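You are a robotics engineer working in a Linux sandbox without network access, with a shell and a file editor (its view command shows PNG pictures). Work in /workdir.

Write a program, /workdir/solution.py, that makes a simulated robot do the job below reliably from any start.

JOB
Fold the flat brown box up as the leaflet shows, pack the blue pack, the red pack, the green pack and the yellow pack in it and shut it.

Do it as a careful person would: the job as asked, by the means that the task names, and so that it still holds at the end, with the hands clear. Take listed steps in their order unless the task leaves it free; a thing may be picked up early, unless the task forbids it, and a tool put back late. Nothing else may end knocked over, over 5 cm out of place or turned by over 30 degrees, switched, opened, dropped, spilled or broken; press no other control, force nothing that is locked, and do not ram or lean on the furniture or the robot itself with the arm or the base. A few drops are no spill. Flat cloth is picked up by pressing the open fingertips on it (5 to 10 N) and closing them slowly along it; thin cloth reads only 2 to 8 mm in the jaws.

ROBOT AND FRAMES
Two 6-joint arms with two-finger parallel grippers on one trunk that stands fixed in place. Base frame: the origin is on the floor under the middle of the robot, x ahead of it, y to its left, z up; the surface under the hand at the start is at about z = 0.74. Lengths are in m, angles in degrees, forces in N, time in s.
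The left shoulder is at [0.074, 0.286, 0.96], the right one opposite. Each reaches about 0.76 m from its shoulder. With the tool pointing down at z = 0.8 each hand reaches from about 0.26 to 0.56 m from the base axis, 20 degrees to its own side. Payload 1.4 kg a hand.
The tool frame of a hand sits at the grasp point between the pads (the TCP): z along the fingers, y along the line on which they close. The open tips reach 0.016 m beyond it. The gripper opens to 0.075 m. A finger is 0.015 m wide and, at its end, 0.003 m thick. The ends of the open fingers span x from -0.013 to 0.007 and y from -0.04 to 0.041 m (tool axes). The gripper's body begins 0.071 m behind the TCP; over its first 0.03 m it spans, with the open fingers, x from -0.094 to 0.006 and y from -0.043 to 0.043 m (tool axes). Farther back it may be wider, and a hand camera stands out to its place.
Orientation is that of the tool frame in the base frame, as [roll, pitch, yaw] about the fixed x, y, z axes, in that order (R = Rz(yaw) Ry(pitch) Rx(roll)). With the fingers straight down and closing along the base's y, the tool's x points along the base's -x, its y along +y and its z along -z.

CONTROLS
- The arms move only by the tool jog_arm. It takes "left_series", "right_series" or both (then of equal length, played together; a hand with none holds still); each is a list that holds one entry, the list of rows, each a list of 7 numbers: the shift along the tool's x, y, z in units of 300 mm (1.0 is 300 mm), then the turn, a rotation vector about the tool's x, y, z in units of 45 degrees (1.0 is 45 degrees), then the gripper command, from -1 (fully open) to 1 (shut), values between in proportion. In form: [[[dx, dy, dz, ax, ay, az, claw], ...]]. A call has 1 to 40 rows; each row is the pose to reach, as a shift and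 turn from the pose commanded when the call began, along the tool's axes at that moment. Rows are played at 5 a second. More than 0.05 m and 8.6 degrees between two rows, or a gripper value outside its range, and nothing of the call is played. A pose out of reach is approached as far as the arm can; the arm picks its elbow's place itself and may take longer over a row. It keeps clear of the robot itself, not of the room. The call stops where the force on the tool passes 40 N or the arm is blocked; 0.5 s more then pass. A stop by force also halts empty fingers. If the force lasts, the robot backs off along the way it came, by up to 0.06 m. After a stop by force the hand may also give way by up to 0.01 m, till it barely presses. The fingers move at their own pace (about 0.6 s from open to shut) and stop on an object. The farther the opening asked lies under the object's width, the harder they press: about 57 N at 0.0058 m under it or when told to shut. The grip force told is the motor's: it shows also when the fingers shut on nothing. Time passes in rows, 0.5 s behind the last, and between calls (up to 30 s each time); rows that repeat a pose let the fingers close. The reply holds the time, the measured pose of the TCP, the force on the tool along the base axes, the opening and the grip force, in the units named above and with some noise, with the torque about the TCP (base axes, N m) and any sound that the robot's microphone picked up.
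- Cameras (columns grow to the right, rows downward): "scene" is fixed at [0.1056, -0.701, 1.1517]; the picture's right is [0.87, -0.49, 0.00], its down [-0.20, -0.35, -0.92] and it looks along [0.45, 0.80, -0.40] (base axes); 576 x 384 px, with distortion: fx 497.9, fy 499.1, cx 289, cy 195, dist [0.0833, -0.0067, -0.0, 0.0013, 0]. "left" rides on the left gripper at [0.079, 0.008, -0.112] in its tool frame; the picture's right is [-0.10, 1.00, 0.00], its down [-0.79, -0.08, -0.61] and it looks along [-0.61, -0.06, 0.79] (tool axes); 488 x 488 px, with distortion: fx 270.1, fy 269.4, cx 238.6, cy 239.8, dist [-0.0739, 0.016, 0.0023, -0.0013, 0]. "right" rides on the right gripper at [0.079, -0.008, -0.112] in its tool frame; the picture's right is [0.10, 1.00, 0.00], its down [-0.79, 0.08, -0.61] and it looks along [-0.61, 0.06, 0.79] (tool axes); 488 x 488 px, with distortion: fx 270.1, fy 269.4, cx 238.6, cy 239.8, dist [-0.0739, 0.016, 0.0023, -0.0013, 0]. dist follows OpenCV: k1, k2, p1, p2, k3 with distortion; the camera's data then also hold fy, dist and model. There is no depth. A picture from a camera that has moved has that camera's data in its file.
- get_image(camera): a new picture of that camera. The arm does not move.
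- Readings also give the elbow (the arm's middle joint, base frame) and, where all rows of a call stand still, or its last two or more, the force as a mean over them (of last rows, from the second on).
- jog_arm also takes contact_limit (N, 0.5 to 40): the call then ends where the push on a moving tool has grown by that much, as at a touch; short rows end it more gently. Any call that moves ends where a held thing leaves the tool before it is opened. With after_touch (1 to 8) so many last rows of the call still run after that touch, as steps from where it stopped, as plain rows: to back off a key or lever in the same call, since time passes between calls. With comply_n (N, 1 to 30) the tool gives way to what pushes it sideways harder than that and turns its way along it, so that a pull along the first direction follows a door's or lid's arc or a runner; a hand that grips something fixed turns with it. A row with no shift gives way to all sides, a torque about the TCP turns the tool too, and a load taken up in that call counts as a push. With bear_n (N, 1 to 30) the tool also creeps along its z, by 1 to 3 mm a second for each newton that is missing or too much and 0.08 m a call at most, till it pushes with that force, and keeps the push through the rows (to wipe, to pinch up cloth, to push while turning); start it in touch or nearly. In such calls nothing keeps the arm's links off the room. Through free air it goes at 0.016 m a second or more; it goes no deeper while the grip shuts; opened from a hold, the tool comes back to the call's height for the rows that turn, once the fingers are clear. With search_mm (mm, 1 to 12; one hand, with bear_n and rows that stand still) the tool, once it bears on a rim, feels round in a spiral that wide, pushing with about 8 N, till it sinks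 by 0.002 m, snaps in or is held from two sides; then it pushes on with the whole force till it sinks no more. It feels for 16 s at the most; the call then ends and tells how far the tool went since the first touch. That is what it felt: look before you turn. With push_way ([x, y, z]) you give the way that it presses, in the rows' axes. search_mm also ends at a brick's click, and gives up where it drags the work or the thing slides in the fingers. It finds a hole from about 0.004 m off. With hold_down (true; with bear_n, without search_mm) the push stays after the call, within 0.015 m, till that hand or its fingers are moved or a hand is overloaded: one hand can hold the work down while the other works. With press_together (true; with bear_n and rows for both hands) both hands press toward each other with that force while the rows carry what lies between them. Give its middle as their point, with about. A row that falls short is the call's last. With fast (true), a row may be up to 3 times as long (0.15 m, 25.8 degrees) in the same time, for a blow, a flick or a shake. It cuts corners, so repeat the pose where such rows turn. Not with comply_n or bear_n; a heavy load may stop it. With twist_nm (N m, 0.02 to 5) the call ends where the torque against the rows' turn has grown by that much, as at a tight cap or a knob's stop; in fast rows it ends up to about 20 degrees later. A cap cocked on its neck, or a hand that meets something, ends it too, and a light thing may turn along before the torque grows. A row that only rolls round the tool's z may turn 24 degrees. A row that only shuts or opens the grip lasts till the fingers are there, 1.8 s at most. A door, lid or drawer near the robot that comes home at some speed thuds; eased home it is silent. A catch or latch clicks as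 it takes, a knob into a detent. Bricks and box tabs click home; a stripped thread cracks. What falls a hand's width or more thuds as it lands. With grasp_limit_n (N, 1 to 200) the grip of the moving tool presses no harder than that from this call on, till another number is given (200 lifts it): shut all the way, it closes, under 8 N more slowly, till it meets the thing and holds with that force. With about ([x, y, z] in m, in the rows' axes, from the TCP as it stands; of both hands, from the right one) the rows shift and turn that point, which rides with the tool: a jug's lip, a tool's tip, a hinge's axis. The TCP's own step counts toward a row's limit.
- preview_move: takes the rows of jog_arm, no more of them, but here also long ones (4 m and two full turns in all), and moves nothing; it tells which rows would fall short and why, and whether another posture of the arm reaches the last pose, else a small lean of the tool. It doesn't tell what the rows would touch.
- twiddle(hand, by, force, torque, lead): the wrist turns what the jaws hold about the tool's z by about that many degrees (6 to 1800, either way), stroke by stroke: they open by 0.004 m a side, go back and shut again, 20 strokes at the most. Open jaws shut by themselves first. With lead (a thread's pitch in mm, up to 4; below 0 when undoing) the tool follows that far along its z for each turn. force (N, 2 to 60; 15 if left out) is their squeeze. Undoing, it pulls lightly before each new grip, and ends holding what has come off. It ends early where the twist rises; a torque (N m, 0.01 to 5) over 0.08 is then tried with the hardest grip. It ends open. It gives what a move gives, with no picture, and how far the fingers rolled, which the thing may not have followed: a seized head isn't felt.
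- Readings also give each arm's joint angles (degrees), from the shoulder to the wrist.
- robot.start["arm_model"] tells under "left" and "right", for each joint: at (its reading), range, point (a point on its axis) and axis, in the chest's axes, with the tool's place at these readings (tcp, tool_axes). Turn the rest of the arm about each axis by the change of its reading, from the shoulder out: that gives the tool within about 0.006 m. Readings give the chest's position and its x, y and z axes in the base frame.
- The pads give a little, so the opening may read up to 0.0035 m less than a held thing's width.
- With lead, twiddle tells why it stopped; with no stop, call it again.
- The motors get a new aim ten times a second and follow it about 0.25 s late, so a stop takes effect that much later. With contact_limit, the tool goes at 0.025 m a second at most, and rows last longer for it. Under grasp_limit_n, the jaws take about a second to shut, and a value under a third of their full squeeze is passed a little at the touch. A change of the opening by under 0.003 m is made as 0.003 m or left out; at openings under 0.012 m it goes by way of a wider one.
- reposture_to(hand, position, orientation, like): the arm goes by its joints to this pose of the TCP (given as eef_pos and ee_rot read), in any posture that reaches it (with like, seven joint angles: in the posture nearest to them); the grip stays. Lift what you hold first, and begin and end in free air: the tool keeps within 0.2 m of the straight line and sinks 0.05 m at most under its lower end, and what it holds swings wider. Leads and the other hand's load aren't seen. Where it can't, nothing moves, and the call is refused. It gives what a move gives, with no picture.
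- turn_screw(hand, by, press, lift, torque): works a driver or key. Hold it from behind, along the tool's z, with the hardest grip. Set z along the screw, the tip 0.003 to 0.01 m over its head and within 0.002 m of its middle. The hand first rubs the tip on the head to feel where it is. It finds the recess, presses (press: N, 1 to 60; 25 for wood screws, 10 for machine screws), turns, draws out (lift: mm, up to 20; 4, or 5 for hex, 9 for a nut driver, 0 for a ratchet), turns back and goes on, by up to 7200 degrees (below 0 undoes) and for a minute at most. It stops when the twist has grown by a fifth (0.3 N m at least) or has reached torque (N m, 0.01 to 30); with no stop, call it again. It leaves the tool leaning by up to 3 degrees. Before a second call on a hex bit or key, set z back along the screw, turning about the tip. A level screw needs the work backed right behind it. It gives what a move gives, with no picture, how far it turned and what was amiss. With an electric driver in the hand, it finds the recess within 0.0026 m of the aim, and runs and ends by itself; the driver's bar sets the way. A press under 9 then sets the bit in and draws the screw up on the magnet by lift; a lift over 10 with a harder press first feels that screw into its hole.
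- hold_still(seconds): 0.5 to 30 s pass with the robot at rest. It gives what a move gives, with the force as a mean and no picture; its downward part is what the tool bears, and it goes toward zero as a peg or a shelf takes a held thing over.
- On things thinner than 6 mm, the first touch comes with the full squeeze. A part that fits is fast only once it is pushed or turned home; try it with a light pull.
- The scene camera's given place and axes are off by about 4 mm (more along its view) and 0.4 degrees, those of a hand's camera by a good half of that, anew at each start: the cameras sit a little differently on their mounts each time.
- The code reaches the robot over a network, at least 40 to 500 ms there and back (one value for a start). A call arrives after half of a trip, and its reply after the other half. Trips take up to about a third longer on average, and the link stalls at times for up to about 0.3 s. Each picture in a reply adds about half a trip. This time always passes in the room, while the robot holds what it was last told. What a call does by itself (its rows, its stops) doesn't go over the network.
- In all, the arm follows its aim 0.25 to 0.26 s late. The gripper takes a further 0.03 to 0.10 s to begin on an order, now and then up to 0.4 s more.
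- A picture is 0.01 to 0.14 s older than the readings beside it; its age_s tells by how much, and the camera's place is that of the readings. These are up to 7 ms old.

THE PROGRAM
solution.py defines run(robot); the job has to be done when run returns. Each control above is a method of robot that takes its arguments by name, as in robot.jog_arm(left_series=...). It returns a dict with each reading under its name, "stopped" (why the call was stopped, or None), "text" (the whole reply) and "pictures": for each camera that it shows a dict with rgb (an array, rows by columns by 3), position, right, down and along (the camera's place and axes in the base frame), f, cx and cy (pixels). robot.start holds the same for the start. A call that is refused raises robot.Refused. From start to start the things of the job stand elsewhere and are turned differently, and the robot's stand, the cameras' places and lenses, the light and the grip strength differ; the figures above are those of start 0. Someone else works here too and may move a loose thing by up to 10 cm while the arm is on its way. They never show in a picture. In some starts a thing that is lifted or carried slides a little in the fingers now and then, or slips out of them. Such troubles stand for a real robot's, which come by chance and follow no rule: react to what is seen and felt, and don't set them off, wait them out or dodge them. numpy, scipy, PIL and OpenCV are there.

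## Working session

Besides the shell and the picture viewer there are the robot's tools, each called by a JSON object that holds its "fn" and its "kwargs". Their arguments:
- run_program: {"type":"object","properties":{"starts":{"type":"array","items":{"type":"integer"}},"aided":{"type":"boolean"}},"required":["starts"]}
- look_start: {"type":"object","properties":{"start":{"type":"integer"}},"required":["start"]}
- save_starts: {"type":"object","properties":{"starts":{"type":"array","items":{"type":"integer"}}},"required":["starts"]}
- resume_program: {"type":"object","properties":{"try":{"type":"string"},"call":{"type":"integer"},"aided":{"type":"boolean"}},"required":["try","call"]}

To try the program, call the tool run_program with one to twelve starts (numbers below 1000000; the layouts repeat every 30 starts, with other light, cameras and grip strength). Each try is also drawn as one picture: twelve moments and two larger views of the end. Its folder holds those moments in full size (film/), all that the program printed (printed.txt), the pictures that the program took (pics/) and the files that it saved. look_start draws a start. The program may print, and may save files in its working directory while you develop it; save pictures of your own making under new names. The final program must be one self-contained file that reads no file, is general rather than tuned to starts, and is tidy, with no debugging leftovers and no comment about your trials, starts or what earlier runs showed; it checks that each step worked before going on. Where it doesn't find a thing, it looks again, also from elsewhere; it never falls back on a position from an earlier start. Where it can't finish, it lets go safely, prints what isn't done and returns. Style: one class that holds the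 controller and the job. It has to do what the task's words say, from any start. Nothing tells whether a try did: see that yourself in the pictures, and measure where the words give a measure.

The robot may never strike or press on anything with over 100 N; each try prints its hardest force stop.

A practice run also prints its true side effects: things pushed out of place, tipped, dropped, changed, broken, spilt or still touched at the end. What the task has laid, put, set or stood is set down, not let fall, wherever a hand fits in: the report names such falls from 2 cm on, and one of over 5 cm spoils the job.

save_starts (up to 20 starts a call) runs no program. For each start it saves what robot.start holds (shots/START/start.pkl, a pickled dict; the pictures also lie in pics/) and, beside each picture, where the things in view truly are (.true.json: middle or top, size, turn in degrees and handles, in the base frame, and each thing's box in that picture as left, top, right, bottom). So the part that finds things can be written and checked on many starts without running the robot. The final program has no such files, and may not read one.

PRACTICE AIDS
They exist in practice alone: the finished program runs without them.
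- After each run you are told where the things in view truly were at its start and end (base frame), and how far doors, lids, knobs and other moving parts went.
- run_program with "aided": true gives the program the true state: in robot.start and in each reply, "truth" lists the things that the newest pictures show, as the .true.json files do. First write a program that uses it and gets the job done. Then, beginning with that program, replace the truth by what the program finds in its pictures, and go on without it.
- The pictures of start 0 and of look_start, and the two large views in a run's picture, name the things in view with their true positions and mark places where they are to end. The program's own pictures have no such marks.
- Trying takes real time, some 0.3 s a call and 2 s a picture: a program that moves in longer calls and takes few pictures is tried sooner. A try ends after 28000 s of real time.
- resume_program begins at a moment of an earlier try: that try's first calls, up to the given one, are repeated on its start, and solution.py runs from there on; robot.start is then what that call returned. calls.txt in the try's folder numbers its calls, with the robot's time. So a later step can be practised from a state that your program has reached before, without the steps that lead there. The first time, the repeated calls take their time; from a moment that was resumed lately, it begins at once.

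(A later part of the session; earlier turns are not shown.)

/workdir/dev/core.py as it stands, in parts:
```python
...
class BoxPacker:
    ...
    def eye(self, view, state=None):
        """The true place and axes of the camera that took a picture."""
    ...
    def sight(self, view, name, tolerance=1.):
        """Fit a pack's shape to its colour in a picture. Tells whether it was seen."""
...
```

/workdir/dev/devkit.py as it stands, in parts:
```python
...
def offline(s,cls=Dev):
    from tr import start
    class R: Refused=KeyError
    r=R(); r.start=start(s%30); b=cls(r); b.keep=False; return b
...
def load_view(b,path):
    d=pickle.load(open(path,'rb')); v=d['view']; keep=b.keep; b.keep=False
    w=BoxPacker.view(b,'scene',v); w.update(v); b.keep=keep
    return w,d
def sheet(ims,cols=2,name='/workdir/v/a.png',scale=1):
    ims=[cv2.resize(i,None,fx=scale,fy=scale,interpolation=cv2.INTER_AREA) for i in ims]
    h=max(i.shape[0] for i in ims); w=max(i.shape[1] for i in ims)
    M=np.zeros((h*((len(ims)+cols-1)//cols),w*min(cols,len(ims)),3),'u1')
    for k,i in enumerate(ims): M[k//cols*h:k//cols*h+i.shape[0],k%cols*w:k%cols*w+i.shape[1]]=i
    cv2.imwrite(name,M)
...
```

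```bash
cd /workdir; sed -n '1,54p;175,457p' dev/core.py
```

```text
"""Fold a flat mailer box, put four packs in it and shut its lid."""
import re
from contextlib import suppress
from functools import partial
from itertools import cycle, product

import cv2
import numpy as np
from scipy.ndimage import map_coordinates
from scipy.optimize import least_squares
from scipy.spatial.transform import Rotation

HANDS = ('left', 'right')
TABLE = 0.74
CARD = 0.003
X, Y, Z = np.eye(3)

# The arm: its six moving joints, their stiffness (N m / rad), friction lag and play.
JOINTS = [0, 1, 3, 4, 5, 6]
STIFFNESS = np.array([80, 80, 80, 10, 10, 10.])
LAG = np.radians([.3, 1.1, .95, .7, .72, .65])
PLAY = np.radians([.17, .07, .07, .06, .07, .09])
TIP = 0.016
WIDE = 0.075


def mirrored(half):
    return half + [(-x, y) for x, y in reversed(half)]


# The blank, in mm: x across it, y towards the lid, the origin under the floor's middle.
# name: (panel it hangs on, way it points from its crease, the crease's distance, outline)
PANELS = {
    'floor': (None, None, None, mirrored([(96.5, -74), (96.5, 74)])),
    'front wall': ('floor', -Y, 74, mirrored([(96.5, -119), (96.5, -74)])),
    'wall top': ('front wall', -Y, 119, mirrored([(96, -126), (96, -119)])),
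    'inner wall': ('wall top', -Y, 126, mirrored([(90.6, -167.3), (93.5, -126)])),
    'back wall': ('floor', Y, 74, mirrored([(96.5, 74), (96.5, 119)])),
    'lid': ('back wall', Y, 119, mirrored([(92, 119), (92, 257)])),
    'lid flap': ('lid', Y, 257, mirrored([(87, 257), (75.7, 293.6)])),
}
for _side, _sign in (('left', -1), ('right', 1)):
    for _name, _parent, _way, _crease, _outline in (
            ('side', 'floor', _sign * X, 96.5,
             [(96.5, -70.7), (141.3, -70.7), (141.3, 70.7), (96.5, 70.7)]),
            ('front ear', _side + ' side', -Y, 70.7,
             [(99.5, -70.7), (99.5, -128), (129.5, -128), (139.3, -108.3), (139.3, -70.7)]),
            ('back ear', _side + ' side', Y, 70.7,
             [(99.5, 70.7), (139.3, 70.7), (139.3, 103.4), (129.5, 123.3), (99.5, 123.3)]),
            ('lid wing', 'lid', _sign * X, 92,
             [(92, 125), (102, 129), (111, 137), (120, 149), (128.8, 166), (128.8, 236), (92, 250.5)])):
        PANELS[_side + ' ' + _name] = (
            _parent, _way, _crease, [(_sign * x, y) for x, y in _outline][::_sign])
TABS = [[(a, -170.3), (b, -170.3), (b, -167), (a, -167)] for a, b in ((37, 70), (-70, -37))]
class BoxPacker:
    def __init__(self, robot):
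        self.robot = robot
        self.reading = robot.start
        chest = np.array(robot.start['chest position'])
        self.arm, self.sent, self.aim, self.joints, self.lag = {}, {}, {}, {}, {}
        for hand in HANDS:
            model = robot.start['arm_model'][hand]
            axes = Rotation.from_matrix(np.array(model['tool_axes']).T).as_matrix()
            self.arm[hand] = dict(
                zero=np.radians(model['at'])[JOINTS], range=np.radians(model['range'])[JOINTS],
                points=np.array(model['point'])[JOINTS] + chest, axes=unit(np.array(model['axis'])[JOINTS]),
                tip=np.array(model['tcp']) + chest + TIP * axes[:, 2], tool=axes)
        self.state = np.zeros(SIZE)
        spread = np.zeros(BOX.start)
        spread[MOUNT['scene']] = [.004, .004, .007, .008, .008, .008]
        for hand in HANDS:
            spread[MOUNT[hand]] = [.0025] * 3 + [.005] * 3
            spread[OFFSET[hand]] = [.015, .02, .02, .045, .03, .03]
            spread[SHIFT[hand]] = [.012, .006, .006]
            self.joints[hand] = self.read_joints(hand)
            self.lag[hand] = np.zeros(6)
            self.sent[hand] = self.joints[hand]
            self.aim[hand] = (WIDE, np.zeros(6))
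        self.doubt = np.diag(spread ** 2)
        self.adrift, self.bent = set(), set()
        self.packs, self.stowed = {}, set()
        self.clicks, self.station, self.flat_station, self.table_edge = 0, None, None, None

    def call(self, control, **arguments):
        try:
            reply = getattr(self.robot, control)(**arguments)
        except self.robot.Refused as refusal:
            raise Trouble(str(refusal)) from refusal
        self.clicks += sum(line.count('click') for line in reply['text'].split('\n') if line.startswith('heard'))
        if 'left_eef_pos' in reply:
            self.reading = reply
        return reply

    # ---------------------------------------------------------------- kinematics

    def chain(self, hand, joints):
        """Fingertip place, tool axes, Jacobian and joint places of the ideal arm."""
        arm = self.arm[hand]
        spin, move, points, axes = np.eye(3), np.zeros(3), [], []
        for point, axis, angle in zip(arm['points'], arm['axes'], joints - arm['zero']):
            points.append(spin @ point + move)
            axes.append(spin @ axis)
            spin = spin @ rotation(axis * angle)
            move = points[-1] - spin @ point
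        tip, points, axes = spin @ arm['tip'] + move, np.array(points), np.array(axes)
        return tip, spin @ arm['tool'], np.r_[np.cross(axes, tip - points).T, axes.T], points

    def solve(self, hand, tip, axes, joints):
        """Joint angles of the ideal arm for a pose, or None where it is out of reach."""
        weight = np.array([1, 1, 1, .2, .2, .2])
        for _ in range(25):
            place, tool, jacobian, _ = self.chain(hand, joints)
            error = np.r_[tip - place, rotation_vector(axes @ tool.T)] * weight
            if np.abs(error).max() < 2e-5:
                return joints
            jacobian = jacobian * weight[:, None]
            step = np.linalg.solve(jacobian.T @ jacobian + 1e-5 * np.eye(6), jacobian.T @ error)
            joints = joints + step * min(1, .5 / np.abs(step).max())
        return None

    def read_joints(self, hand):
        axes = Rotation.from_euler('xyz', self.reading[hand + '_ee_rot'], degrees=True).as_matrix()
        rough = np.radians(self.reading[hand + '_joint angles'])[JOINTS]
        fine = self.solve(hand, np.array(self.reading[hand + '_eef_pos']) + TIP * axes[:, 2], axes, rough)
        return rough if fine is None else fine

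    def pose(self, hand, joints=None):
        """Where the fingertips truly are at these joint readings (the present ones if left out)."""
        if joints is None:
            joints = self.read_joints(hand) - PLAY * self.lag[hand] / LAG
        tip, axes, _, _ = self.chain(hand, joints + self.state[OFFSET[hand]])
        return tip + self.state[SHIFT[hand]], axes

    def posture(self, hand, tip, axes, near=None, margin=0.):
        """Joint readings at which the fingertips truly take a pose, or None."""
        offset, limits = self.state[OFFSET[hand]], self.arm[hand]['range']
        if near is None:
            away = tip - .18 * axes[:, 2] - self.arm[hand]['points'][0]
            near = np.r_[-np.arctan2(away[1], away[0]), np.radians([40, 90, 45, 90, 0])]
            tool = self.chain(hand, near + offset)[1]
            left_over = rotation_vector(tool.T @ axes)
            near[5] = -2 * np.arctan2(*Rotation.from_rotvec(left_over).as_quat()[2:]) * (
                self.arm[hand]['axes'][5] @ -self.arm[hand]['tool'][:, 2])
        joints = self.solve(hand, tip - self.state[SHIFT[hand]], axes, near + offset)
        if joints is None:
            return None
        joints = (joints - offset + np.pi) % (2 * np.pi) - np.pi
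        return joints if min(np.minimum(joints - limits[:, 0], limits[:, 1] - joints)) > margin else None

    def reach(self, hand, tip, axes, near=None):
        """Joint readings for a pose; at the end of its reach the hand leans out a little."""
        away = unit((tip - self.arm[hand]['points'][0]) * [1, 1, 0])
        for lean in range(13):
            joints = self.posture(hand, tip, turn(np.cross(away, Z), lean) @ axes, near, .03 if lean < 12 else -.1)
            if joints is not None:
                return joints
        raise Trouble('the %s hand does not reach %s' % (hand, tip.round(3)))

    def opening(self, hand):
        return self.reading[hand + '_opening']

    def force(self, hand):
        return np.array(self.reading.get(hand + '_mean force', self.reading[hand + '_contact_force']))

    # ---------------------------------------------------------------- motion

    def plan(self, hand, ways, counts):
        """Joint readings, openings and loads along straight lines through waypoints.

        A waypoint is (tip, axes, opening, load); None keeps a part as it is. The load is the
        force that the hand is to exert, or that force with its torque about the fingertips.
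        """
        joints, steps = self.joints[hand], []
        for (a, b), count in zip(zip(ways, ways[1:]), counts):
            swing = rotation_vector(a[1].T @ b[1])
            for part in np.arange(1, count + 1) / count:
                joints = self.reach(hand, a[0] + (b[0] - a[0]) * part, a[1] @ rotation(swing * part), joints)
                steps.append((joints, b[2], a[3] + (b[3] - a[3]) * part))
        return steps

    def move(self, left=None, right=None, step=.02, degrees=5, hold=0, **options):
        ways = {}
        for hand, given in zip(HANDS, (left, right)):
            if given is not None:
                ways[hand] = [(*self.pose(hand, self.joints[hand]), *self.aim[hand])]
                for way in given if isinstance(given, list) else [given]:
                    way = [old if new is None else new for old, new in zip(ways[hand][-1], (*way, None, None, None))]
                    ways[hand].append((*way[:3], np.r_[way[3], 0, 0, 0][:6]))
        counts = np.ceil(np.max([[max(np.linalg.norm(b[0] - a[0]) / step, np.linalg.norm(b[3] - a[3]) / 4, .1,
                                      np.degrees(np.linalg.norm(rotation_vector(a[1].T @ b[1]))) / degrees)
                                  for a, b in zip(way, way[1:])] for way in ways.values()], 0)).astype(int)
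        return self.play({hand: self.plan(hand, way, counts) for hand, way in ways.items()}, hold, **options)

    def lead(self, hand, joints, load):
        """By how much the joints have to be commanded further for the hand to exert a load."""
        return self.chain(hand, joints)[2].T @ load / STIFFNESS

    def play(self, steps, hold=0, carrying=False, **options):
        """Command the steps, each led by what friction and the load take away from it."""
        orders = [{} for _ in range(len(next(iter(steps.values()))) + hold)]
        for hand, path in steps.items():
            limits = self.arm[hand]['range']
            for order, (joints, opening, load) in zip(orders, path + path[-1:] * hold):
                self.lag[hand] = np.clip(self.lag[hand] + 6 * (joints - self.joints[hand]), -LAG, LAG)
                self.joints[hand], self.aim[hand] = joints, (opening, load)
                lead = self.lag[hand] * (1 + PLAY / LAG) + self.lead(hand, joints, load)
                order[hand] = np.clip(joints + lead, limits[:, 0] + .01, limits[:, 1] - .01), opening
        pressing = {hand: (self.sent[hand], self.aim[hand][0]) for hand in HANDS if self.aim[hand][1].any()}
        while orders:
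            done, reply = self.send(orders, options)
            orders = orders[done:]
            reason = reply['stopped'] or 'out of reach' in reply['text'] and 'out of reach'
            if reply['stopped']:
                self.sent = {hand: self.read_joints(hand) for hand in HANDS}
                orders = [{**pressing, **order} for order in orders]
            if reason:
                self.adrift |= set(steps) | set(pressing)
            if reason and (carrying or 'left the tool' not in reason):
                for hand in HANDS:
                    self.joints[hand], self.lag[hand] = self.read_joints(hand), np.zeros(6)
                    self.aim[hand] = self.aim[hand][0], np.zeros(6)
                raise Trouble('a move was cut short: %s' % reason)
        for hand in steps:
            if not self.aim[hand][1].any():
                read = self.read_joints(hand)
                self.lag[hand] = np.clip(self.sent[hand] - read, -LAG, LAG)
                self.joints[hand] = read - PLAY * self.lag[hand] / LAG

    def row(self, hand, origin, joints, opening):
        """The row of a call that leads from the joints at its origin to others."""
        (start, axes), (place, tool) = self.grasp_point(hand, origin), self.grasp_point(hand, joints)
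        return np.r_[(place - start) @ axes / .3, rotation_vector(axes.T @ tool) / (np.pi / 4),
                     np.clip(1 - 2 * opening / WIDE, -1, 1)].tolist()

    def send(self, orders, options):
        """Send as many of the orders as one call takes. Tells how many were played, with the reply."""
        origin, ends = dict(self.sent), [0]
        path = {hand: [] for hand in orders[0]}
        for order in orders:
            size = 1e-6
            for hand, (joints, _) in order.items():
                a, b = self.grasp_point(hand, self.sent[hand]), self.grasp_point(hand, joints)
                size = max(size, np.linalg.norm(b[0] - a[0]) / .045,
                           np.linalg.norm(rotation_vector(a[1].T @ b[1])) / .138)
            parts = int(np.ceil(size / (2.5 if options.get('fast') else 1)))
            if ends[-1] + parts > 40:
                break
            ends.append(ends[-1] + parts)
            for hand, (joints, opening) in order.items():
                path[hand] += [(between, opening) for between in np.linspace(self.sent[hand], joints, parts + 1)[1:]]
                self.sent[hand] = joints
        reply = self.call('jog_arm', **options, **{
            hand + '_series': [[self.row(hand, origin[hand], *step) for step in path[hand]]] for hand in path})
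        short = re.search(r'as far as the arm can: row (\d+)', reply['text'])
        if short:
            self.sent.update({hand: path[hand][int(short[1]) - 1][0] for hand in path})
        row = re.search(r'in row (\d+)', reply['stopped'] or '')
        return max(1, np.searchsorted(ends, int(row[1])) - 1) if row else len(ends) - 1, reply

    def allowed(self, hand, tip, axes, load):
        """Whether the robot would let a hand exert a load in a pose, with the other hand where it is."""
        joints = self.posture(hand, tip, axes, margin=.03)
        if joints is None:
            return False
        row = self.row(hand, self.sent[hand], joints + self.lead(hand, joints, np.r_[load, 0, 0, 0]), self.aim[hand][0])
        return 'fall short' not in self.call('preview_move', **{hand + '_series': [[row]]})['text']

    def grasp_point(self, hand, joints):
        tip, axes, _, _ = self.chain(hand, joints)
        return tip - TIP * axes[:, 2], axes

    def await_fingers(self, hand):
        for _ in range(4):
            before = self.opening(hand)
            self.move(**{hand: (None,)}, hold=1)
            if abs(self.opening(hand) - before) < .0015:
                return

    def grip(self, hand, force):
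        self.move(**{hand: (None, None, 0)}, hold=7, grasp_limit_n=force)
        self.await_fingers(hand)

    def settle(self, hand):
        """After a move that was cut short, give the hand a pose outright for the next moves to count from."""
        self.withdraw(hand)
        joints = self.read_joints(hand)
        self.call('reposture_to', hand=hand, position=list(self.reading[hand + '_eef_pos']),
                  orientation=list(self.reading[hand + '_ee_rot']), like=list(self.reading[hand + '_joint angles']))
        self.sent[hand], self.joints[hand] = joints, self.read_joints(hand)
        self.lag[hand] = np.clip(joints - self.joints[hand], -LAG, LAG)
        self.adrift.remove(hand)

    def swing(self, hand, tip, axes, opening=None, hold=0):
        """Go to a pose through free air, by the joints; a hand that ends up wide of it is settled and sent again."""
        goal, opening = self.reach(hand, tip, axes), self.aim[hand][0] if opening is None else opening
        for _ in range(2):
            if hand in self.adrift:
                self.settle(hand)
            start = self.joints[hand]
            count = int(np.abs((goal - start) * [1.5, 1.5, 1.5, 1, 1, .5]).max() / .12) + 1
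            self.play({hand: [(joints, opening, np.zeros(6)) for joints in np.linspace(start, goal, count + 1)[1:]]},
                      hold, fast=True)
            self.note(np.linalg.norm(self.pose(hand)[0] - tip), 'swung')
            if np.linalg.norm(self.pose(hand)[0] - tip) < .014:
                return
            self.adrift.add(hand)

    def withdraw(self, hand):
        """Let go of whatever the hand holds or presses on; draw it back along itself, if it can, and up."""
        for back in (.055, .007):
            tip, axes = self.pose(hand, self.joints[hand])
            if tip[2] < TABLE + .075 or self.aim[hand][1].any():
                loose, end = min(self.opening(hand) + .015, WIDE), tip - axes[:, 2] * back
                with suppress(Trouble):
                    self.move(**{hand: [(tip - axes[:, 2] * .006, None, loose, np.zeros(3)), (None,), (None,), (end,),
                                        (end + Z * max(TABLE + .09 - end[2], 0),), (None, None, WIDE)]}, hold=2)

    def stand_back(self):
        """Get both hands clear of the work; one that the other is in the way of has a second go."""
        waiting = list(HANDS)
        for hand in HANDS * 2:
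            if hand in waiting:
                self.withdraw(hand)
                if self.pose(hand)[0][2] > TABLE + .07 and self.attempt(self.park, hand):
                    waiting.remove(hand)

    def attempt(self, action, hand, *arguments):
        """Do an action; where it is cut short, get the hand clear. Tells whether it ran to its end."""
        try:
            action(hand, *arguments)
            return True
        except Trouble as trouble:
            self.note(trouble, 'trouble')
            self.withdraw(hand)
            return False

    # ---------------------------------------------------------------- the box as a model
```

```bash
cd /workdir; ./t 091_start50 'fold the sides' 34 150 'est '; echo ...; ./t 091_start50 'clear the table' 30 170 'est '; echo ...;  ./t 091_start50 'pack the blue' 14 170; cat runs/091_start50/printed.txt | tail -5 | cut -c1-300
```

```text
===== fold the sides up
top 26 l tip [-78.3 4.2 -2.7] err [17.3 4.2 -21.9] F [1. 1. 24.] w 0.0 N 0.0
 27 true 0.466 0.172 -16 LS 26
 30 true 0.468 0.171 -16 LS 26
 TROUBLE 35 a move was cut short: stopped in row 14 (left hand): the force on the tool passed its limit at 40 N
 38 true 0.468 0.171 -16 LS 26
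 TROUBLE 42 a move was cut short: stopped in row 14 (left hand): the force on the tool passed its limit at 40 N
 45 true 0.468 0.171 -16 LS 26
top 52 l tip [-85.9 1.9 2.5] err [5.5 1.9 -16.7] F [-3. 1. 24.] w 7.7 N 10.5
 53 true 0.467 0.171 -17 LS 136
 TROUBLE 54 a move was cut short: stopped in row 5 (left hand): the force on the tool passed its limit at 58 N
 57 true 0.495 0.163 -17 LS 75
half 61 l tip [-67.4 1.8 7.9] err [2.3 1.8 -6.6] F [-3. 1. 25.] w 55.0 N 0.0
closed 62 l tip [-61.5 1.9 3.1] err [-5.5 1.9 -5.3] F [-3. 1. 26.] w 28.0 N 6.1
flat 63 l tip [-64.5 2. 3.5] err [-7.9 2. -3.2] F [-1. -0. 23.] w 27.8 N 4.9
flat 64 l tip [-65. 1.8 5.4] err [-8. 1.8 0.5] F [-1. -0. 25.] w 27.5 N 3.2
 67 true 0.495 0.163 -17 LBE -8 LS 86 LFE -8
gripped 72 l tip [-100.8 1. 16. ] err [0. 0. 0.] F [-0. 1. 3.] w 2.2 N 28.7
slid 73 l tip [-199.7 82.2 18.9] err [0. 0. 0.] F [2. -1. 0.] w 2.2 N 28.3
 76 true 0.427 0.298 0 LBE -8 LS 86 LFE -8
top 90 l tip [58.5 -1.6 -9.1] err [-37.1 -1.6 -28.4] F [3. -0. 21.] w 0.0 N 41.9
 91 true 0.421 0.297 0 LBE -8 LS 86 LFE -8 RS 8
 94 true 0.423 0.297 0 LBE -8 LS 86 LFE -8 RS 8
top 98 l tip [73.9 -4.4 1.4] err [-21.4 -4.4 -17.8] F [7. -0. 21.] w 41.5 N 13.5
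 99 true 0.394 0.298 -3 LBE -8 LS 85 RS 42
 102 true 0.403 0.298 -2 LBE -8 LS 85 LFE -8 RS 21
 TROUBLE 104 a move was cut short: stopped in row 25 (left hand): the force on the tool passed its limit at 40 N
 107 true 0.372 0.301 -4 LBE -8 LS 85 LFE -8 RS 34
top 114 l tip [62.7 -2.5 0.2] err [-25.5 -2.5 -19. ] F [2. -1. 23.] w 2.7 N 18.3
 115 true 0.359 0.300 -5 LS 85 LFE -8 RS 124
 118 true 0.355 0.301 -5 LBE -8 LS 85 LFE -8 RS 69
gripped 123 l tip [-104.2 1.2 16.9] err [0. 0. 0.] F [0. 0. 1.] w 2.2 N 28.6
slid 124 l tip [-23.7 -2.9 19.1] err [0. 0. 0.] F [-1. -0. 0.] w 2.2 N 28.9
 127 true 0.431 0.298 0 LBE -8 LS 86 LFE -8 RS 69
...
===== clear the table
 216 red miss 0.44 [0.4411 -0.0462] 161 0.028 ('true', [0.442, -0.049, 0.754], 160.0, 0, 'err', array([-0.9, 2.8]))
down 217 r tip [24. -344.4 3.8] err [0. 0. 0.] F [1. 1. 0.] w 52.0 N 0.0
gripped 219 r tip [22.1 -345.7 1. ] err [0. 0. 0.] F [-1. 0. 2.] w 27.2 N 12.8
carried 220 r tip [8.3 -636.8 39.9] err [0. 0. 0.] F [-1. -0. -0.] w 27.2 N 12.8
set 221 r tip [9.7 -637.4 1.4] err [0. 0. 0.] F [-0. -0. 2.] w 27.2 N 12.6
 223 red miss 0.37 [0.4262 -0.341 ] 161 0.028 ('true', [0.43, -0.337, 0.754], 161.0, 0, 'err', array([-3.8, -4. ]))
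 225 green miss 0.44 [0.5026 -0.1309] 20 0.02 ('true', [0.506, -0.128, 0.75], 19.0, 0, 'err', array([-3.4, -2.9]))
down 226 r tip [80.7 -431.3 -3.7] err [0. 0. 0.] F [-2. -0. 1.] w 57.0 N 0.0
gripped 228 r tip [81.1 -431.4 -3.7] err [0. 0. 0.] F [-1. -0. 1.] w 31.5 N 7.7
carried 229 r tip [150.3 -559.6 36.3] err [0. 0. 0.] F [3. 0. 0.] w 31.5 N 8.2
set 230 r tip [149.4 -558. -1.4] err [0. 0. 0.] F [-1. -1. 0.] w 31.5 N 8.1
 232 green miss 0.38 [0.5616 -0.255 ] 110 0.02 ('true', [0.562, -0.249, 0.75], 109.0, 0, 'err', array([-0.4, -6. ]))
MARK 233 DONE clear the table t 510.7
===== lock the front wall
gripped 238 l tip [-100.7 1.7 17.4] err [0. 0. 0.] F [-1. -0. 3.] w 2.2 N 28.9
slid 239 l tip [-95.5 -0.5 20.5] err [0. 0. 0.] F [-0. -0. -1.] w 2.2 N 28.7
 242 true 0.419 0.295 0 LBE 86 LS 86 LFE 77 RBE 87 RFE 76 RS 72
gripped 247 l tip [94.4 0.5 16. ] err [0. 0. 0.] F [-1. -1. 1.] w 2.2 N 28.8
slid 248 l tip [98. -0.4 19.8] err [0. 0. 0.] F [-2. 0. -1.] w 2.2 N 29.0
 251 true 0.418 0.293 0 LBE 86 LS 86 LFE 77 RBE 87 RFE 76 RS 83
top 256 l tip [-22.6 -124.8 15.2] err [-0.6 -3.3 -4.1] F [0. -4. 28.] w 57.0 N 9.7
 257 true 0.418 0.292 0 LBE 86 LS 86 LFE 77 RBE 87 WT 14 IW 46 RFE 76 RS 83
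 260 true 0.418 0.292 0 LBE 86 LS 86 LFE 77 RBE 87 WT 6 IW 21 RFE 76 RS 83
gripped 265 l tip [-102.9 0.5 15.8] err [0. 0. 0.] F [-1. -0. 2.] w 2.2 N 28.5
slid 266 l tip [-82.5 -103.1 19.2] err [0. 0. 0.] F [-1. 0. -1.] w 2.2 N 29.0
 269 true 0.431 0.188 0 LBE 86 LS 86 LFE 77 RBE 87 WT 6 IW 21 RFE 76 RS 83
MARK 280 before roll t 589.6
pinned 282 l tip [-18.8 24.8 2.8] err [-6.8 -0.2 -4.2] F [-2. 2. 25.] w 39.8 N 0.1
unrefined 283 r tip [-57.2 -84.6 106.1] err [0. 0. 0.] F [-1. -1. -0.] w 51.0 N 0.1
...
===== pack the blue pack
 TROUBLE 419 the blue pack is not where it was
 TROUBLE 423 the blue pack is not where it was
 TROUBLE 427 the blue pack is not where it was
 TROUBLE 431 the blue pack is not where it was
 TROUBLE 435 the blue pack is not where it was
 TROUBLE 439 the blue pack is not where it was
 TROUBLE 443 the blue pack is not where it was
 TROUBLE 447 the blue pack is not where it was
 TROUBLE 451 the blue pack is not where it was
Interrupted, as the blue pack is not in the box.
 TROUBLE 459 the blue pack is not where it was
 TROUBLE 463 the blue pack is not where it was
 TROUBLE 467 the blue pack is not where it was
```

```bash
cd /workdir; sed -n 1336,1549p dev/core.py; grep -n "blue" runs/091_start50/printed.txt | head -5 | cut -c1-400; ls runs/091_start50 | grep view | sort -t_ -k2 -n | tail -32 | tr '\n' ' '
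```

```text
    # ---------------------------------------------------------------- the packs

    def sight(self, view, name, tolerance=1.):
        """Fit a pack's shape to its colour in a picture. Tells whether it was seen."""
        def misses(guess, size):
            corners = CORNERS * size @ rotation(Z * guess[2]).T + [*guess[:2], TABLE]
            miss = (project(view, eye, corners) @ around).max(0) - extent
            return np.where(miss > 0, np.log1p(np.abs(miss)), miss)

        (length, width, height), (low, high), (rim, core), _ = PACKS[name]
        eye, around = self.eye(view), np.array([cos(np.arange(0, 360, 10)), sin(np.arange(0, 360, 10))])
        hue = cv2.cvtColor(view['colour'], cv2.COLOR_RGB2HSV)[..., 0]
        vivid = np.ptp(view['colour'], axis=2) / (view['colour'].max(2) + 25)
        fits = []
        for least in (rim, (rim + core) / 2):
            mask = ((hue - low) % 360 < high - low) & (vivid > least)
            count, parts = cv2.connectedComponents(cv2.dilate(mask.astype('u1'), np.ones((5, 5), 'u1')))
            for part in np.flatnonzero(np.bincount(parts[mask & (vivid > core)], minlength=count) > 5):
                pixels = np.argwhere(mask & (parts == part))[:, ::-1]
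                ray = eye[1] @ np.r_[(pixels.mean(0) - [view['cx'], view['cy']]) / view['f'], 1]
                spot = eye[0] + ray * (TABLE + height / 2 - eye[0][2]) / min(ray[2], -.01)
                if not (.2 < spot[0] < .85 and -.5 < spot[1] < .55):
                    continue
                extent, scale = (pixels @ around).max(0), np.sqrt(1 + np.ptp(pixels, axis=0).max() / 60)
                for (size, handicap), yaw in product((((length, width, height), 0), ((length, height, width), .25),
                                                      ((width, height, length), .3)), (0, 1, 2)):
                    fit = least_squares(misses, np.r_[spot[:2], yaw], args=(size,), x_scale=(.01, .01, .3), max_nfev=12)
                    fits.append((np.sqrt(np.mean(fit.fun ** 2)) / scale + handicap, fit.x, size))
        miss, (x, y, yaw), size = min(fits, key=lambda fit: fit[0], default=(9, (0, 0, 0), None))
        self.note(miss, 'miss')
        if miss < tolerance:
            self.packs[name] = np.array([x, y, TABLE]), rotation(Z * yaw), np.array(size)
        return miss < tolerance

    def crowding(self, name, points):
        """How near points come to the box and to the other packs that are as tall as they are low."""
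        things = [pack for other, pack in self.packs.items() if other != name]
        things.append((self.at(0, 0), self.frames()['floor'][0], np.array([.2, .155, .05])))
        gap = .03
        for centre, spin, size in things:
            local = (points - centre) @ spin
            beyond = np.linalg.norm(np.maximum(np.abs(local[:, :2]) - size[:2] / 2, 0), axis=1)
            gap = min(gap, beyond[local[:, 2] < size[2] + .006].min(initial=1))
        return 1 - gap / .03

    def grasps(self, hand, name, square):
        """Ways to take a pack from the table, the better ones first: fingertip place, axes and width.

        Unless the grasp has to be square to the pack, the hand may take it askew or by one end.
        """
        centre, spin, size = self.packs[name]
        options = []
        for quarter, skew, lean, shift in product(range(4), (0,) if square else (0, 20, -20, 40, -40),
                                                  (0, 10, -10) if square else (0, 12, -12, 24, -24, 35, 45, 53),
                                                  (0,) if square or size[0] < .06 else (0, .033, -.033)):
            across = turn(Z, 90 * quarter + skew) @ spin[:, 1]
            width = size[1 - quarter % 2] / cos(skew) + .01 * abs(sin(skew))
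            axes = turn(across, -lean) @ tool_axes(-Z, across)
            tip = centre + spin[:, 0] * shift + axes[:, 2] * [.008, .008, 0] + Z * (.003 + .006 * abs(sin(lean)))
            if width < .05:
                cost = abs(lean) / 30 + (skew / 25) ** 2 + abs(shift) * 30 + width * 60
                options.append((cost + 4 * self.crowding(name, tip + hand_shape(width + .024) @ axes.T) ** 2, tip, axes, width))
        for _, tip, axes, width in sorted(options, key=lambda option: option[0]):
            if self.reaches(hand, tip, axes):
                yield tip, axes, width

    def reaches(self, hand, tip, axes):
        """Whether a hand can come down to a pose from above, clear of the trunk."""
        return (tip - .1 * axes[:, 2])[0] > .22 and all(
            self.posture(hand, tip + Z * lift, axes, margin=.08) is not None for lift in (0, .07))

    def route(self, hand, name, aside=False):
        """How a hand can carry a pack: the left into the box, the right to where the left reaches it, or aside.

        Gives the poses along the way, the width that is gripped and the pack's new pose; or None.
        """
        centre, spin, size = self.packs[name]
        for tip, axes, width in self.grasps(hand, name, hand == 'left'):
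            if hand == 'left':
                across = self.way(Y)
                goals = [(self.at(*PACKS[name][3], 3),
                          np.degrees(np.arctan2(np.cross(axes[:, 1], across)[2], axes[:, 1] @ across)))]
            else:
                places = (product((0, .07, .14), (-.18, -.26, -.34)) if aside
                          else [(-.01, .02), (.03, .02), (-.04, .02), (0, -.02), (-.04, -.02), (-.04, -.06)])
                goals = [(np.array([self.station + x, y, TABLE]), angle)
                         for x, y in places for angle in range(-180, 181, 30)]
            costs = []
            for place, angle in goals:
                swivel = turn(Z, angle)
                shape = np.r_[tip - centre + hand_shape(width + .024) @ axes.T, PACK_RIM * (size + [.03, .05, 0]) @ spin.T]
                away = unit((place - self.arm[hand]['points'][0]) * [1, 1, 0])
                costs.append(4 * self.crowding(name, place + shape @ swivel.T) + away @ swivel @ axes[:, 0] / 2
                             + abs(angle) / 200 - place[1] * 5 + abs(place[0] - self.station) * 3)
            for place, angle in [goals[i] for i in np.argsort(costs)[:60]]:
                ways = [(centre + (place - centre) * part + turn(Z, angle * part) @ (tip - centre),
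                         turn(Z, angle * part) @ axes) for part in np.linspace(0, 1, 7)]
                if all(self.reaches(hand, *way) for way in ways[:0:-1]):
                    return ways, width, (place, turn(Z, angle) @ spin, size)
        return None

    def make_room(self, hand):
        other = HANDS[hand == 'left']
        if abs(self.pose(other)[0][1]) < .33:
            self.park(other)

    def find_pack(self, name):
        """Look for a pack where it last was, then all over the table."""
        spots = [self.packs.pop(name)[0][:2]] if name in self.packs else []
        for x, y in spots + [(.45, -.17), self.at(0, 0)[:2], (.62, -.12), (.45, 0), (.35, -.3), (.6, -.33), (.34, -.08)]:
            hand = 'left' if y > .05 else 'right'
            self.make_room(hand)
            view = self.look(hand, np.array([x, y, TABLE]), .3)
            for other in PACKS:
                if other not in self.stowed:
                    self.sight(view, other, 1. if other == name else .7)
            if name in self.packs:
                return
        if not self.sight(self.view('scene'), name):
            raise Trouble('the %s pack is not to be seen' % name)

    def carry(self, hand, name, aside=False):
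        """Take a pack, carry it low and set it down."""
        self.make_room(hand)
        if hand == 'left':
            self.survey(hand, spot=(0, 30))
        for _ in range(3):
            ways, width, goal = self.route(hand, name, aside) or give_up('the %s pack is out of reach' % name)
            tip, axes = self.pose(hand)
            if np.linalg.norm(ways[0][0] + Z * .07 - tip) < .03 and np.linalg.norm(ways[0][1] - axes) < .5:
                break
            self.swing(hand, ways[0][0] + Z * .075, ways[0][1], WIDE, hold=2)
            if not self.sight(self.view(hand), name):
                raise Trouble('the %s pack is not where it was' % name)
            self.note(name, 'pack')
        (tip, axes), lift = ways[0], Z * (.06 if hand == 'left' else .042)
        self.move(**{hand: [(tip + Z * .055, axes, width + .024), (tip + Z * .012,), (tip + Z * .004,), (tip,)]},
                  step=.012, hold=1)
        self.note(hand, 'down')
        self.grip(hand, 12)
        self.note(hand, 'gripped')
        if self.opening(hand) < .012:
            raise Trouble('the %s pack was missed' % name)
        end = ways[-1][0] - Z * .001
        self.move(**{hand: [(tip + lift,)] + [(place + lift, tool) for place, tool in ways[1:]] + [(None,)]},
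                  step=.025, degrees=8, carrying=True)
        self.note(hand, 'carried')
        self.packs[name] = goal
        self.move(**{hand: [(end + Z * .012,), (end + Z * .004,), (end,)]}, step=.012, hold=1, carrying=True)
        self.note(hand, 'set')
        loose = self.opening(hand) + .012
        self.move(**{hand: [(None, None, loose), (None,), (None,), (end + Z * .085,), (None, None, WIDE)]}, hold=3)
        if not self.sight(self.view(hand), name):
            raise Trouble('the %s pack is not where it was put' % name)
        self.note(name, 'pack')

    def drag(self, hand, name, further):
        """Lay the shut fingers on one end of a pack that can't be gripped where it is, and draw it in."""
        base = self.arm[hand]['points'][0]
        self.make_room(hand)
        for looked in (False, True):
            centre, spin, size = self.packs[name]
            start = min((centre + spin @ [end * max(size[0] / 2 - .024, 0), 0, size[2]] for end in (1, -1)),
                        key=lambda spot: np.linalg.norm(spot - base))
            away = unit((start - base) * [1, 1, 0])
            start, end = start + away * further, start - away * np.clip((start - base) @ away - .4, -.08, .1)
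            axes = self.stance(hand, [start + away * .01, start + Z * .05, end], -Z, (away, -away), range(0, 73, 3))
            self.swing(hand, start + Z * .055, axes, .003, hold=2)
            if not looked:
                self.sight(self.view(hand), name)
                self.note(name, 'pack')
        self.move(**{hand: [(start + Z * .012,), (start + Z * .004,), (start,), (start, None, None, -5 * Z)]}, hold=1)
        self.note(hand, 'on pack')
        self.move(**{hand: (end,)}, step=.008, hold=1)
        self.note(hand, 'dragged')
        self.move(**{hand: [(None, None, None, np.zeros(3)), (end + Z * .08,)]})

    def clear_table(self):
        """Move packs aside that lie where the front wall is to be rolled."""
        for name in PACKS:
            for _ in range(3):
                if name not in self.packs:
                    self.find_pack(name)
                centre, spin, size = self.packs[name]
                rim = centre + PACK_RIM * size @ spin.T
                if not np.any((np.abs(rim[:, 0] - self.station + .03) < .16) & (rim[:, 1] > -.125)):
                    break
                if not self.attempt(self.carry, 'right', name, True):
                    self.find_pack(name)
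        self.park('right')

    def lies_inside(self, name, slack):
        """Whether a pack lies clear of the box's walls, and within slack of its own place."""
        centre, spin, size = self.packs[name]
        floor, origin = self.frames()['floor']
        corners = (centre + CORNERS * size @ spin.T - origin) @ floor
        return (np.all(np.abs(corners[:, :2] - [0, .004]) < [.088, .064])
                and np.linalg.norm(centre - self.at(*PACKS[name][3])) + .04 * abs(spin[:, 0] @ floor[:, 1]) * (size[0] > .06) < slack)

    def stow(self, name):
        """Put a pack in the box."""
        sure, offsets = name in self.packs, cycle((.004, .016, -.008))
        for tries in range(9):
            if not sure:
                self.find_pack(name)
            if self.lies_inside(name, .018 if tries < 5 else 1):
                self.stowed.add(name)
                return
            hand = next((hand for hand in HANDS if self.route(hand, name)), None)
            sure = hand and self.attempt(self.carry, hand, name)
            if not hand:
                self.attempt(self.drag, HANDS[int(self.packs[name][0][1] < .05)], name, next(offsets))
        raise Trouble('the %s pack is not in the box' % name)

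view_431_right.pkl view_433_right.pkl view_435_right.pkl view_437_right.pkl view_439_right.pkl view_441_right.pkl view_443_right.pkl view_445_right.pkl view_447_right.pkl view_449_right.pkl view_451_right.pkl view_455_left.pkl view_456_scene.pkl view_459_right.pkl view_461_right.pkl view_463_right.pkl view_465_right.pkl view_467_right.pkl view_469_right.pkl view_471_right.pkl view_473_right.pkl view_475_right.pkl view_477_right.pkl view_479_right.pkl view_481_right.pkl view_483_right.pkl view_485_right.pkl view_487_right.pkl view_489_right.pkl view_491_right.pkl view_495_left.pkl view_496_scene.pkl 
```

```bash
cd /workdir/dev; cat devkit.py | head -120; cat > /tmp/p.py <<'E'
import sys; sys.path.insert(0,'/workdir/dev')
from devkit import *
import pickle
ims=[]
for n in (417,419,421,423):
    v=pickle.load(open('/workdir/runs/091_start50/view_%d_right.pkl'%n,'rb'))
    print(type(v), list(v)[:12] if isinstance(v,dict) else len(v))
    break
E
python3 /tmp/p.py
```

```text
import sys,pickle,os,time,glob,json,copy
from core import *
np.set_printoptions(precision=4,suppress=True,linewidth=200)
def deg(a): return np.degrees(a).round(1)
def mm(a): return (np.asarray(a)*1e3).round(1)
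def short(k): return ''.join(w[0] for w in k.split()).upper() if k!='lid' else 'LID'
class Dev(BoxPacker):
    n=0; truth={}; keep=True; spy=True; shares=None
    def call(self,control,**a):
        r=super().call(control,**a)
        if control!='preview_move': self.n+=1
        if r.get('truth'): self.truth={**self.truth,**{t['name'].replace('flat brown box ',''):dict(t,n=self.n) for t in r['truth']}}
        if control not in('get_image','preview_move'):
            extra=[l for l in r['text'].split('\n') if not l.startswith(('t:','left_','right_','chest','left joints allow','right joints allow','stops so far'))]
            if extra or r['stopped']: print('  call',self.n,r['stopped'],extra)
        return r
    begin=None; until=None
    def skip(self,words):
        if self.begin and self.begin not in words: return True
        self.begin=None
        if self.until and self.until in words: self.begin='never'; return True
        print('=====',words); return False
    def view(self,camera,picture=None):
        v=super().view(camera,picture)
        if self.keep: pickle.dump(dict(view={k:x for k,x in v.items() if k not in('card','dark','greyness','colour','bright')},state=self.state,doubt=self.doubt,truth=self.truth,n=self.n),open('view_%03d_%s.pkl'%(self.n,camera),'wb'))
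        return v
    def mark(self,tag='',quiet=False):
        d={k:v for k,v in self.__dict__.items() if k!='robot'}; d['reading']={k:v for k,v in self.reading.items() if k not in('pictures','truth')}
        pickle.dump(d,open('mark_%03d.pkl'%self.n,'wb'))
        if not quiet: print('MARK',self.n,tag,'t',self.reading['t'])
    @classmethod
    def resume(cls,robot,run,n):
        s=cls.__new__(cls); s.__dict__.update(pickle.load(open(glob.glob('/workdir/runs/%s*/mark_%03d.pkl'%(run,n))[0],'rb'))); s.robot=robot; s.__dict__.setdefault('bent',set()); s.__dict__.setdefault('adrift',set()); s.__dict__.setdefault('packs',{}); s.__dict__.setdefault('clicks',0); s.__dict__.setdefault('stowed',set()); return s
    def angles(self,*cams):
        n=self.n
        for c in cams: self.call('get_image',camera=c)
        T={k:t for k,t in self.truth.items() if t['n']>n or not cams}; b=T.get('flat brown box')
        print('   ',self.n,'true',b and '%.3f %.3f %.0f %s'%(*b['centre'][:2],b['yaw'],b['tilt'] or ''),' '.join('%s %.0f'%(short(k),t['now']) for k,t in T.items() if 'now' in t and abs(t['now'])>4))
    def take_truth(self,pose=True):
        b=self.truth['flat brown box']
        if pose: self.state[BOX]=b['centre'][0],b['centre'][1],np.radians(b['yaw'])
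        for k in FLAPS:
            if k in self.truth: self.state[FOLD[k]]=np.radians(self.truth[k]['now'])
    def est(self): print('    est',self.shares,self.state[BOX][:2].round(3),round((deg(self.state[BOX][2])+180)%360-180),' '.join('%s %.0f'%(short(k),self.fold(k)) for k in FLAPS if abs(self.fold(k))>4))
    def local(self,p): R,t=self.frames()['floor']; return mm((p-t)@R)
    def show(self,h,tag=''):
        p,R=self.pose(h); c,C=self.pose(h,self.joints[h])
        print(tag,self.n,h[0],'tip',self.local(p),'err',mm((p-c)@self.frames()['floor'][0]),'rot',deg(rotation_vector(R@C.T)),'F',self.force(h).round(),'w',mm(self.opening(h)),'N',self.reading[h+'_finger_force'])
    def note(self,h,tag):
        if tag=='swung':
            if h>.014: print('  swung',self.n,mm(h))
            return
        if tag=='miss': self.miss=round(h,2); return
        if tag=='pack':
            c,R,size=self.packs[h]; t=self.truth.get(h+' pack'); print('   ',self.n,h,'miss',self.miss,c[:2],round(np.degrees(np.arctan2(R[1,0],R[0,0]))%180),size[2],t and ('true',t['centre'],t['yaw']%180,t['tilt'],'err',mm(c[:2]-t['centre'][:2]))); return
        if tag=='shares': self.shares=np.round(h,2); return
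        if tag=='trouble': print('  TROUBLE',self.n,h); return
        if tag=='measured': self.angles(); self.est(); self.mark(quiet=True); return
        self.show(h,tag)
        if tag=='refined': self.angles(); self.est()
        if self.spy and (self.spy is True or re.search(self.spy,tag)): self.angles(h)
    def _site(self,h,name):
        r=super().site(h,name); self.last_site=(self.local(r[0][0]),r[0][2:],r[1]); return r
    def draw(self,v,name=None):
        im=cv2.resize(v['rgb'][...,::-1],None,fx=2,fy=2,interpolation=cv2.INTER_CUBIC)
        px=self.edges(v,self.eye(v),self.state)[0]
        for p in px: cv2.circle(im,tuple(np.round((p*2+.5)*4).astype(int).tolist()),4,(0,0,255),-1,cv2.LINE_AA,2)
        if name: cv2.imwrite(name,im)
        return im
def offline(s,cls=Dev):
    from tr import start
    class R: Refused=KeyError
    r=R(); r.start=start(s%30); b=cls(r); b.keep=False; return b
def out(): sys.stdout=open('out.txt','w',buffering=1)

def load_view(b,path):
    d=pickle.load(open(path,'rb')); v=d['view']; keep=b.keep; b.keep=False
    w=BoxPacker.view(b,'scene',v); w.update(v); b.keep=keep
    return w,d
def sheet(ims,cols=2,name='/workdir/v/a.png',scale=1):
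    ims=[cv2.resize(i,None,fx=scale,fy=scale,interpolation=cv2.INTER_AREA) for i in ims]
    h=max(i.shape[0] for i in ims); w=max(i.shape[1] for i in ims)
    M=np.zeros((h*((len(ims)+cols-1)//cols),w*min(cols,len(ims)),3),'u1')
    for k,i in enumerate(ims): M[k//cols*h:k//cols*h+i.shape[0],k%cols*w:k%cols*w+i.shape[1]]=i
    cv2.imwrite(name,M)
def auto(robot):
    """Resume from the newest mark whose time and joints match robot.start."""
    t=robot.start['t']
    if t==0: return Dev(robot)
    S=os.getcwd().split('_')[-1]
    for f in sorted(glob.glob('/workdir/runs/*_%s/mark_*.pkl'%S),reverse=True):
        d=pickle.load(open(f,'rb'))
        if abs(d['reading']['t']-t)<1.6 and np.allclose(d['reading']['left_eef_pos'],robot.start.get('left_eef_pos',d['reading']['left_eef_pos']),atol=.008):
            print('resumed',f,d['reading']['t'],t); return Dev.resume(robot,f.split('/')[-2],int(f[-7:-4]) if f[-8]=='_' else int(f[-8:-4]))
    raise SystemExit('no mark at %s'%t)Traceback (most recent call last):
  File "/tmp/p.py", line 6, in <module>
    v=pickle.load(open('/workdir/runs/091_start50/view_%d_right.pkl'%n,'rb'))
                  ~~~~^^^^^^^^^^^^^^^^^^^^^^^^^^^^^^^^^^^^^^^^^^^^^^^^^^^^^^
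FileNotFoundError: [Errno 2] No such file or directory: '/workdir/runs/091_start50/view_417_right.pkl'
```

```bash
cd /workdir/dev; ls ../runs/091_start50 | grep view | sort -t_ -k2 -n | awk -F_ '$2>410 && $2<430' | tr '\n' ' '; cat > /tmp/p.py <<'E'
import sys; sys.path.insert(0,'/workdir/dev')
from devkit import *
import pickle
ims=[]
b=offline(50)
for f in [f for f in sorted(glob.glob('/workdir/runs/091_start50/view_4[12]*_right.pkl'))][:4]:
    v,d=load_view(b,f); b.state=d['state']; b.packs={}
    ok=b.sight(v,'blue'); print(f,ok,b.miss,b.packs.get('blue',[0])[0], d['truth']['blue pack']['centre'], b.eye(v)[0])
    ims.append(v['rgb'][...,::-1])
sheet(ims,2)
E
python3 /tmp/p.py
```

```text
view_415_left.pkl view_416_scene.pkl view_419_right.pkl view_421_right.pkl view_423_right.pkl view_425_right.pkl view_427_right.pkl view_429_right.pkl /workdir/runs/091_start50/view_419_right.pkl False 1.16 0 [0.659, -0.071, 0.755] [ 0.5964 -0.1708  0.8397]
/workdir/runs/091_start50/view_421_right.pkl True 0.58 [ 0.6549 -0.0775  0.74  ] [0.659, -0.071, 0.755] [ 0.4329 -0.1683  0.9743]
/workdir/runs/091_start50/view_423_right.pkl False 1.29 0 [0.659, -0.071, 0.755] [ 0.6027 -0.1838  0.8389]
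/workdir/runs/091_start50/view_425_right.pkl True 0.5 [ 0.6584 -0.0756  0.74  ] [0.659, -0.071, 0.755] [ 0.4358 -0.1717  0.9753]
```

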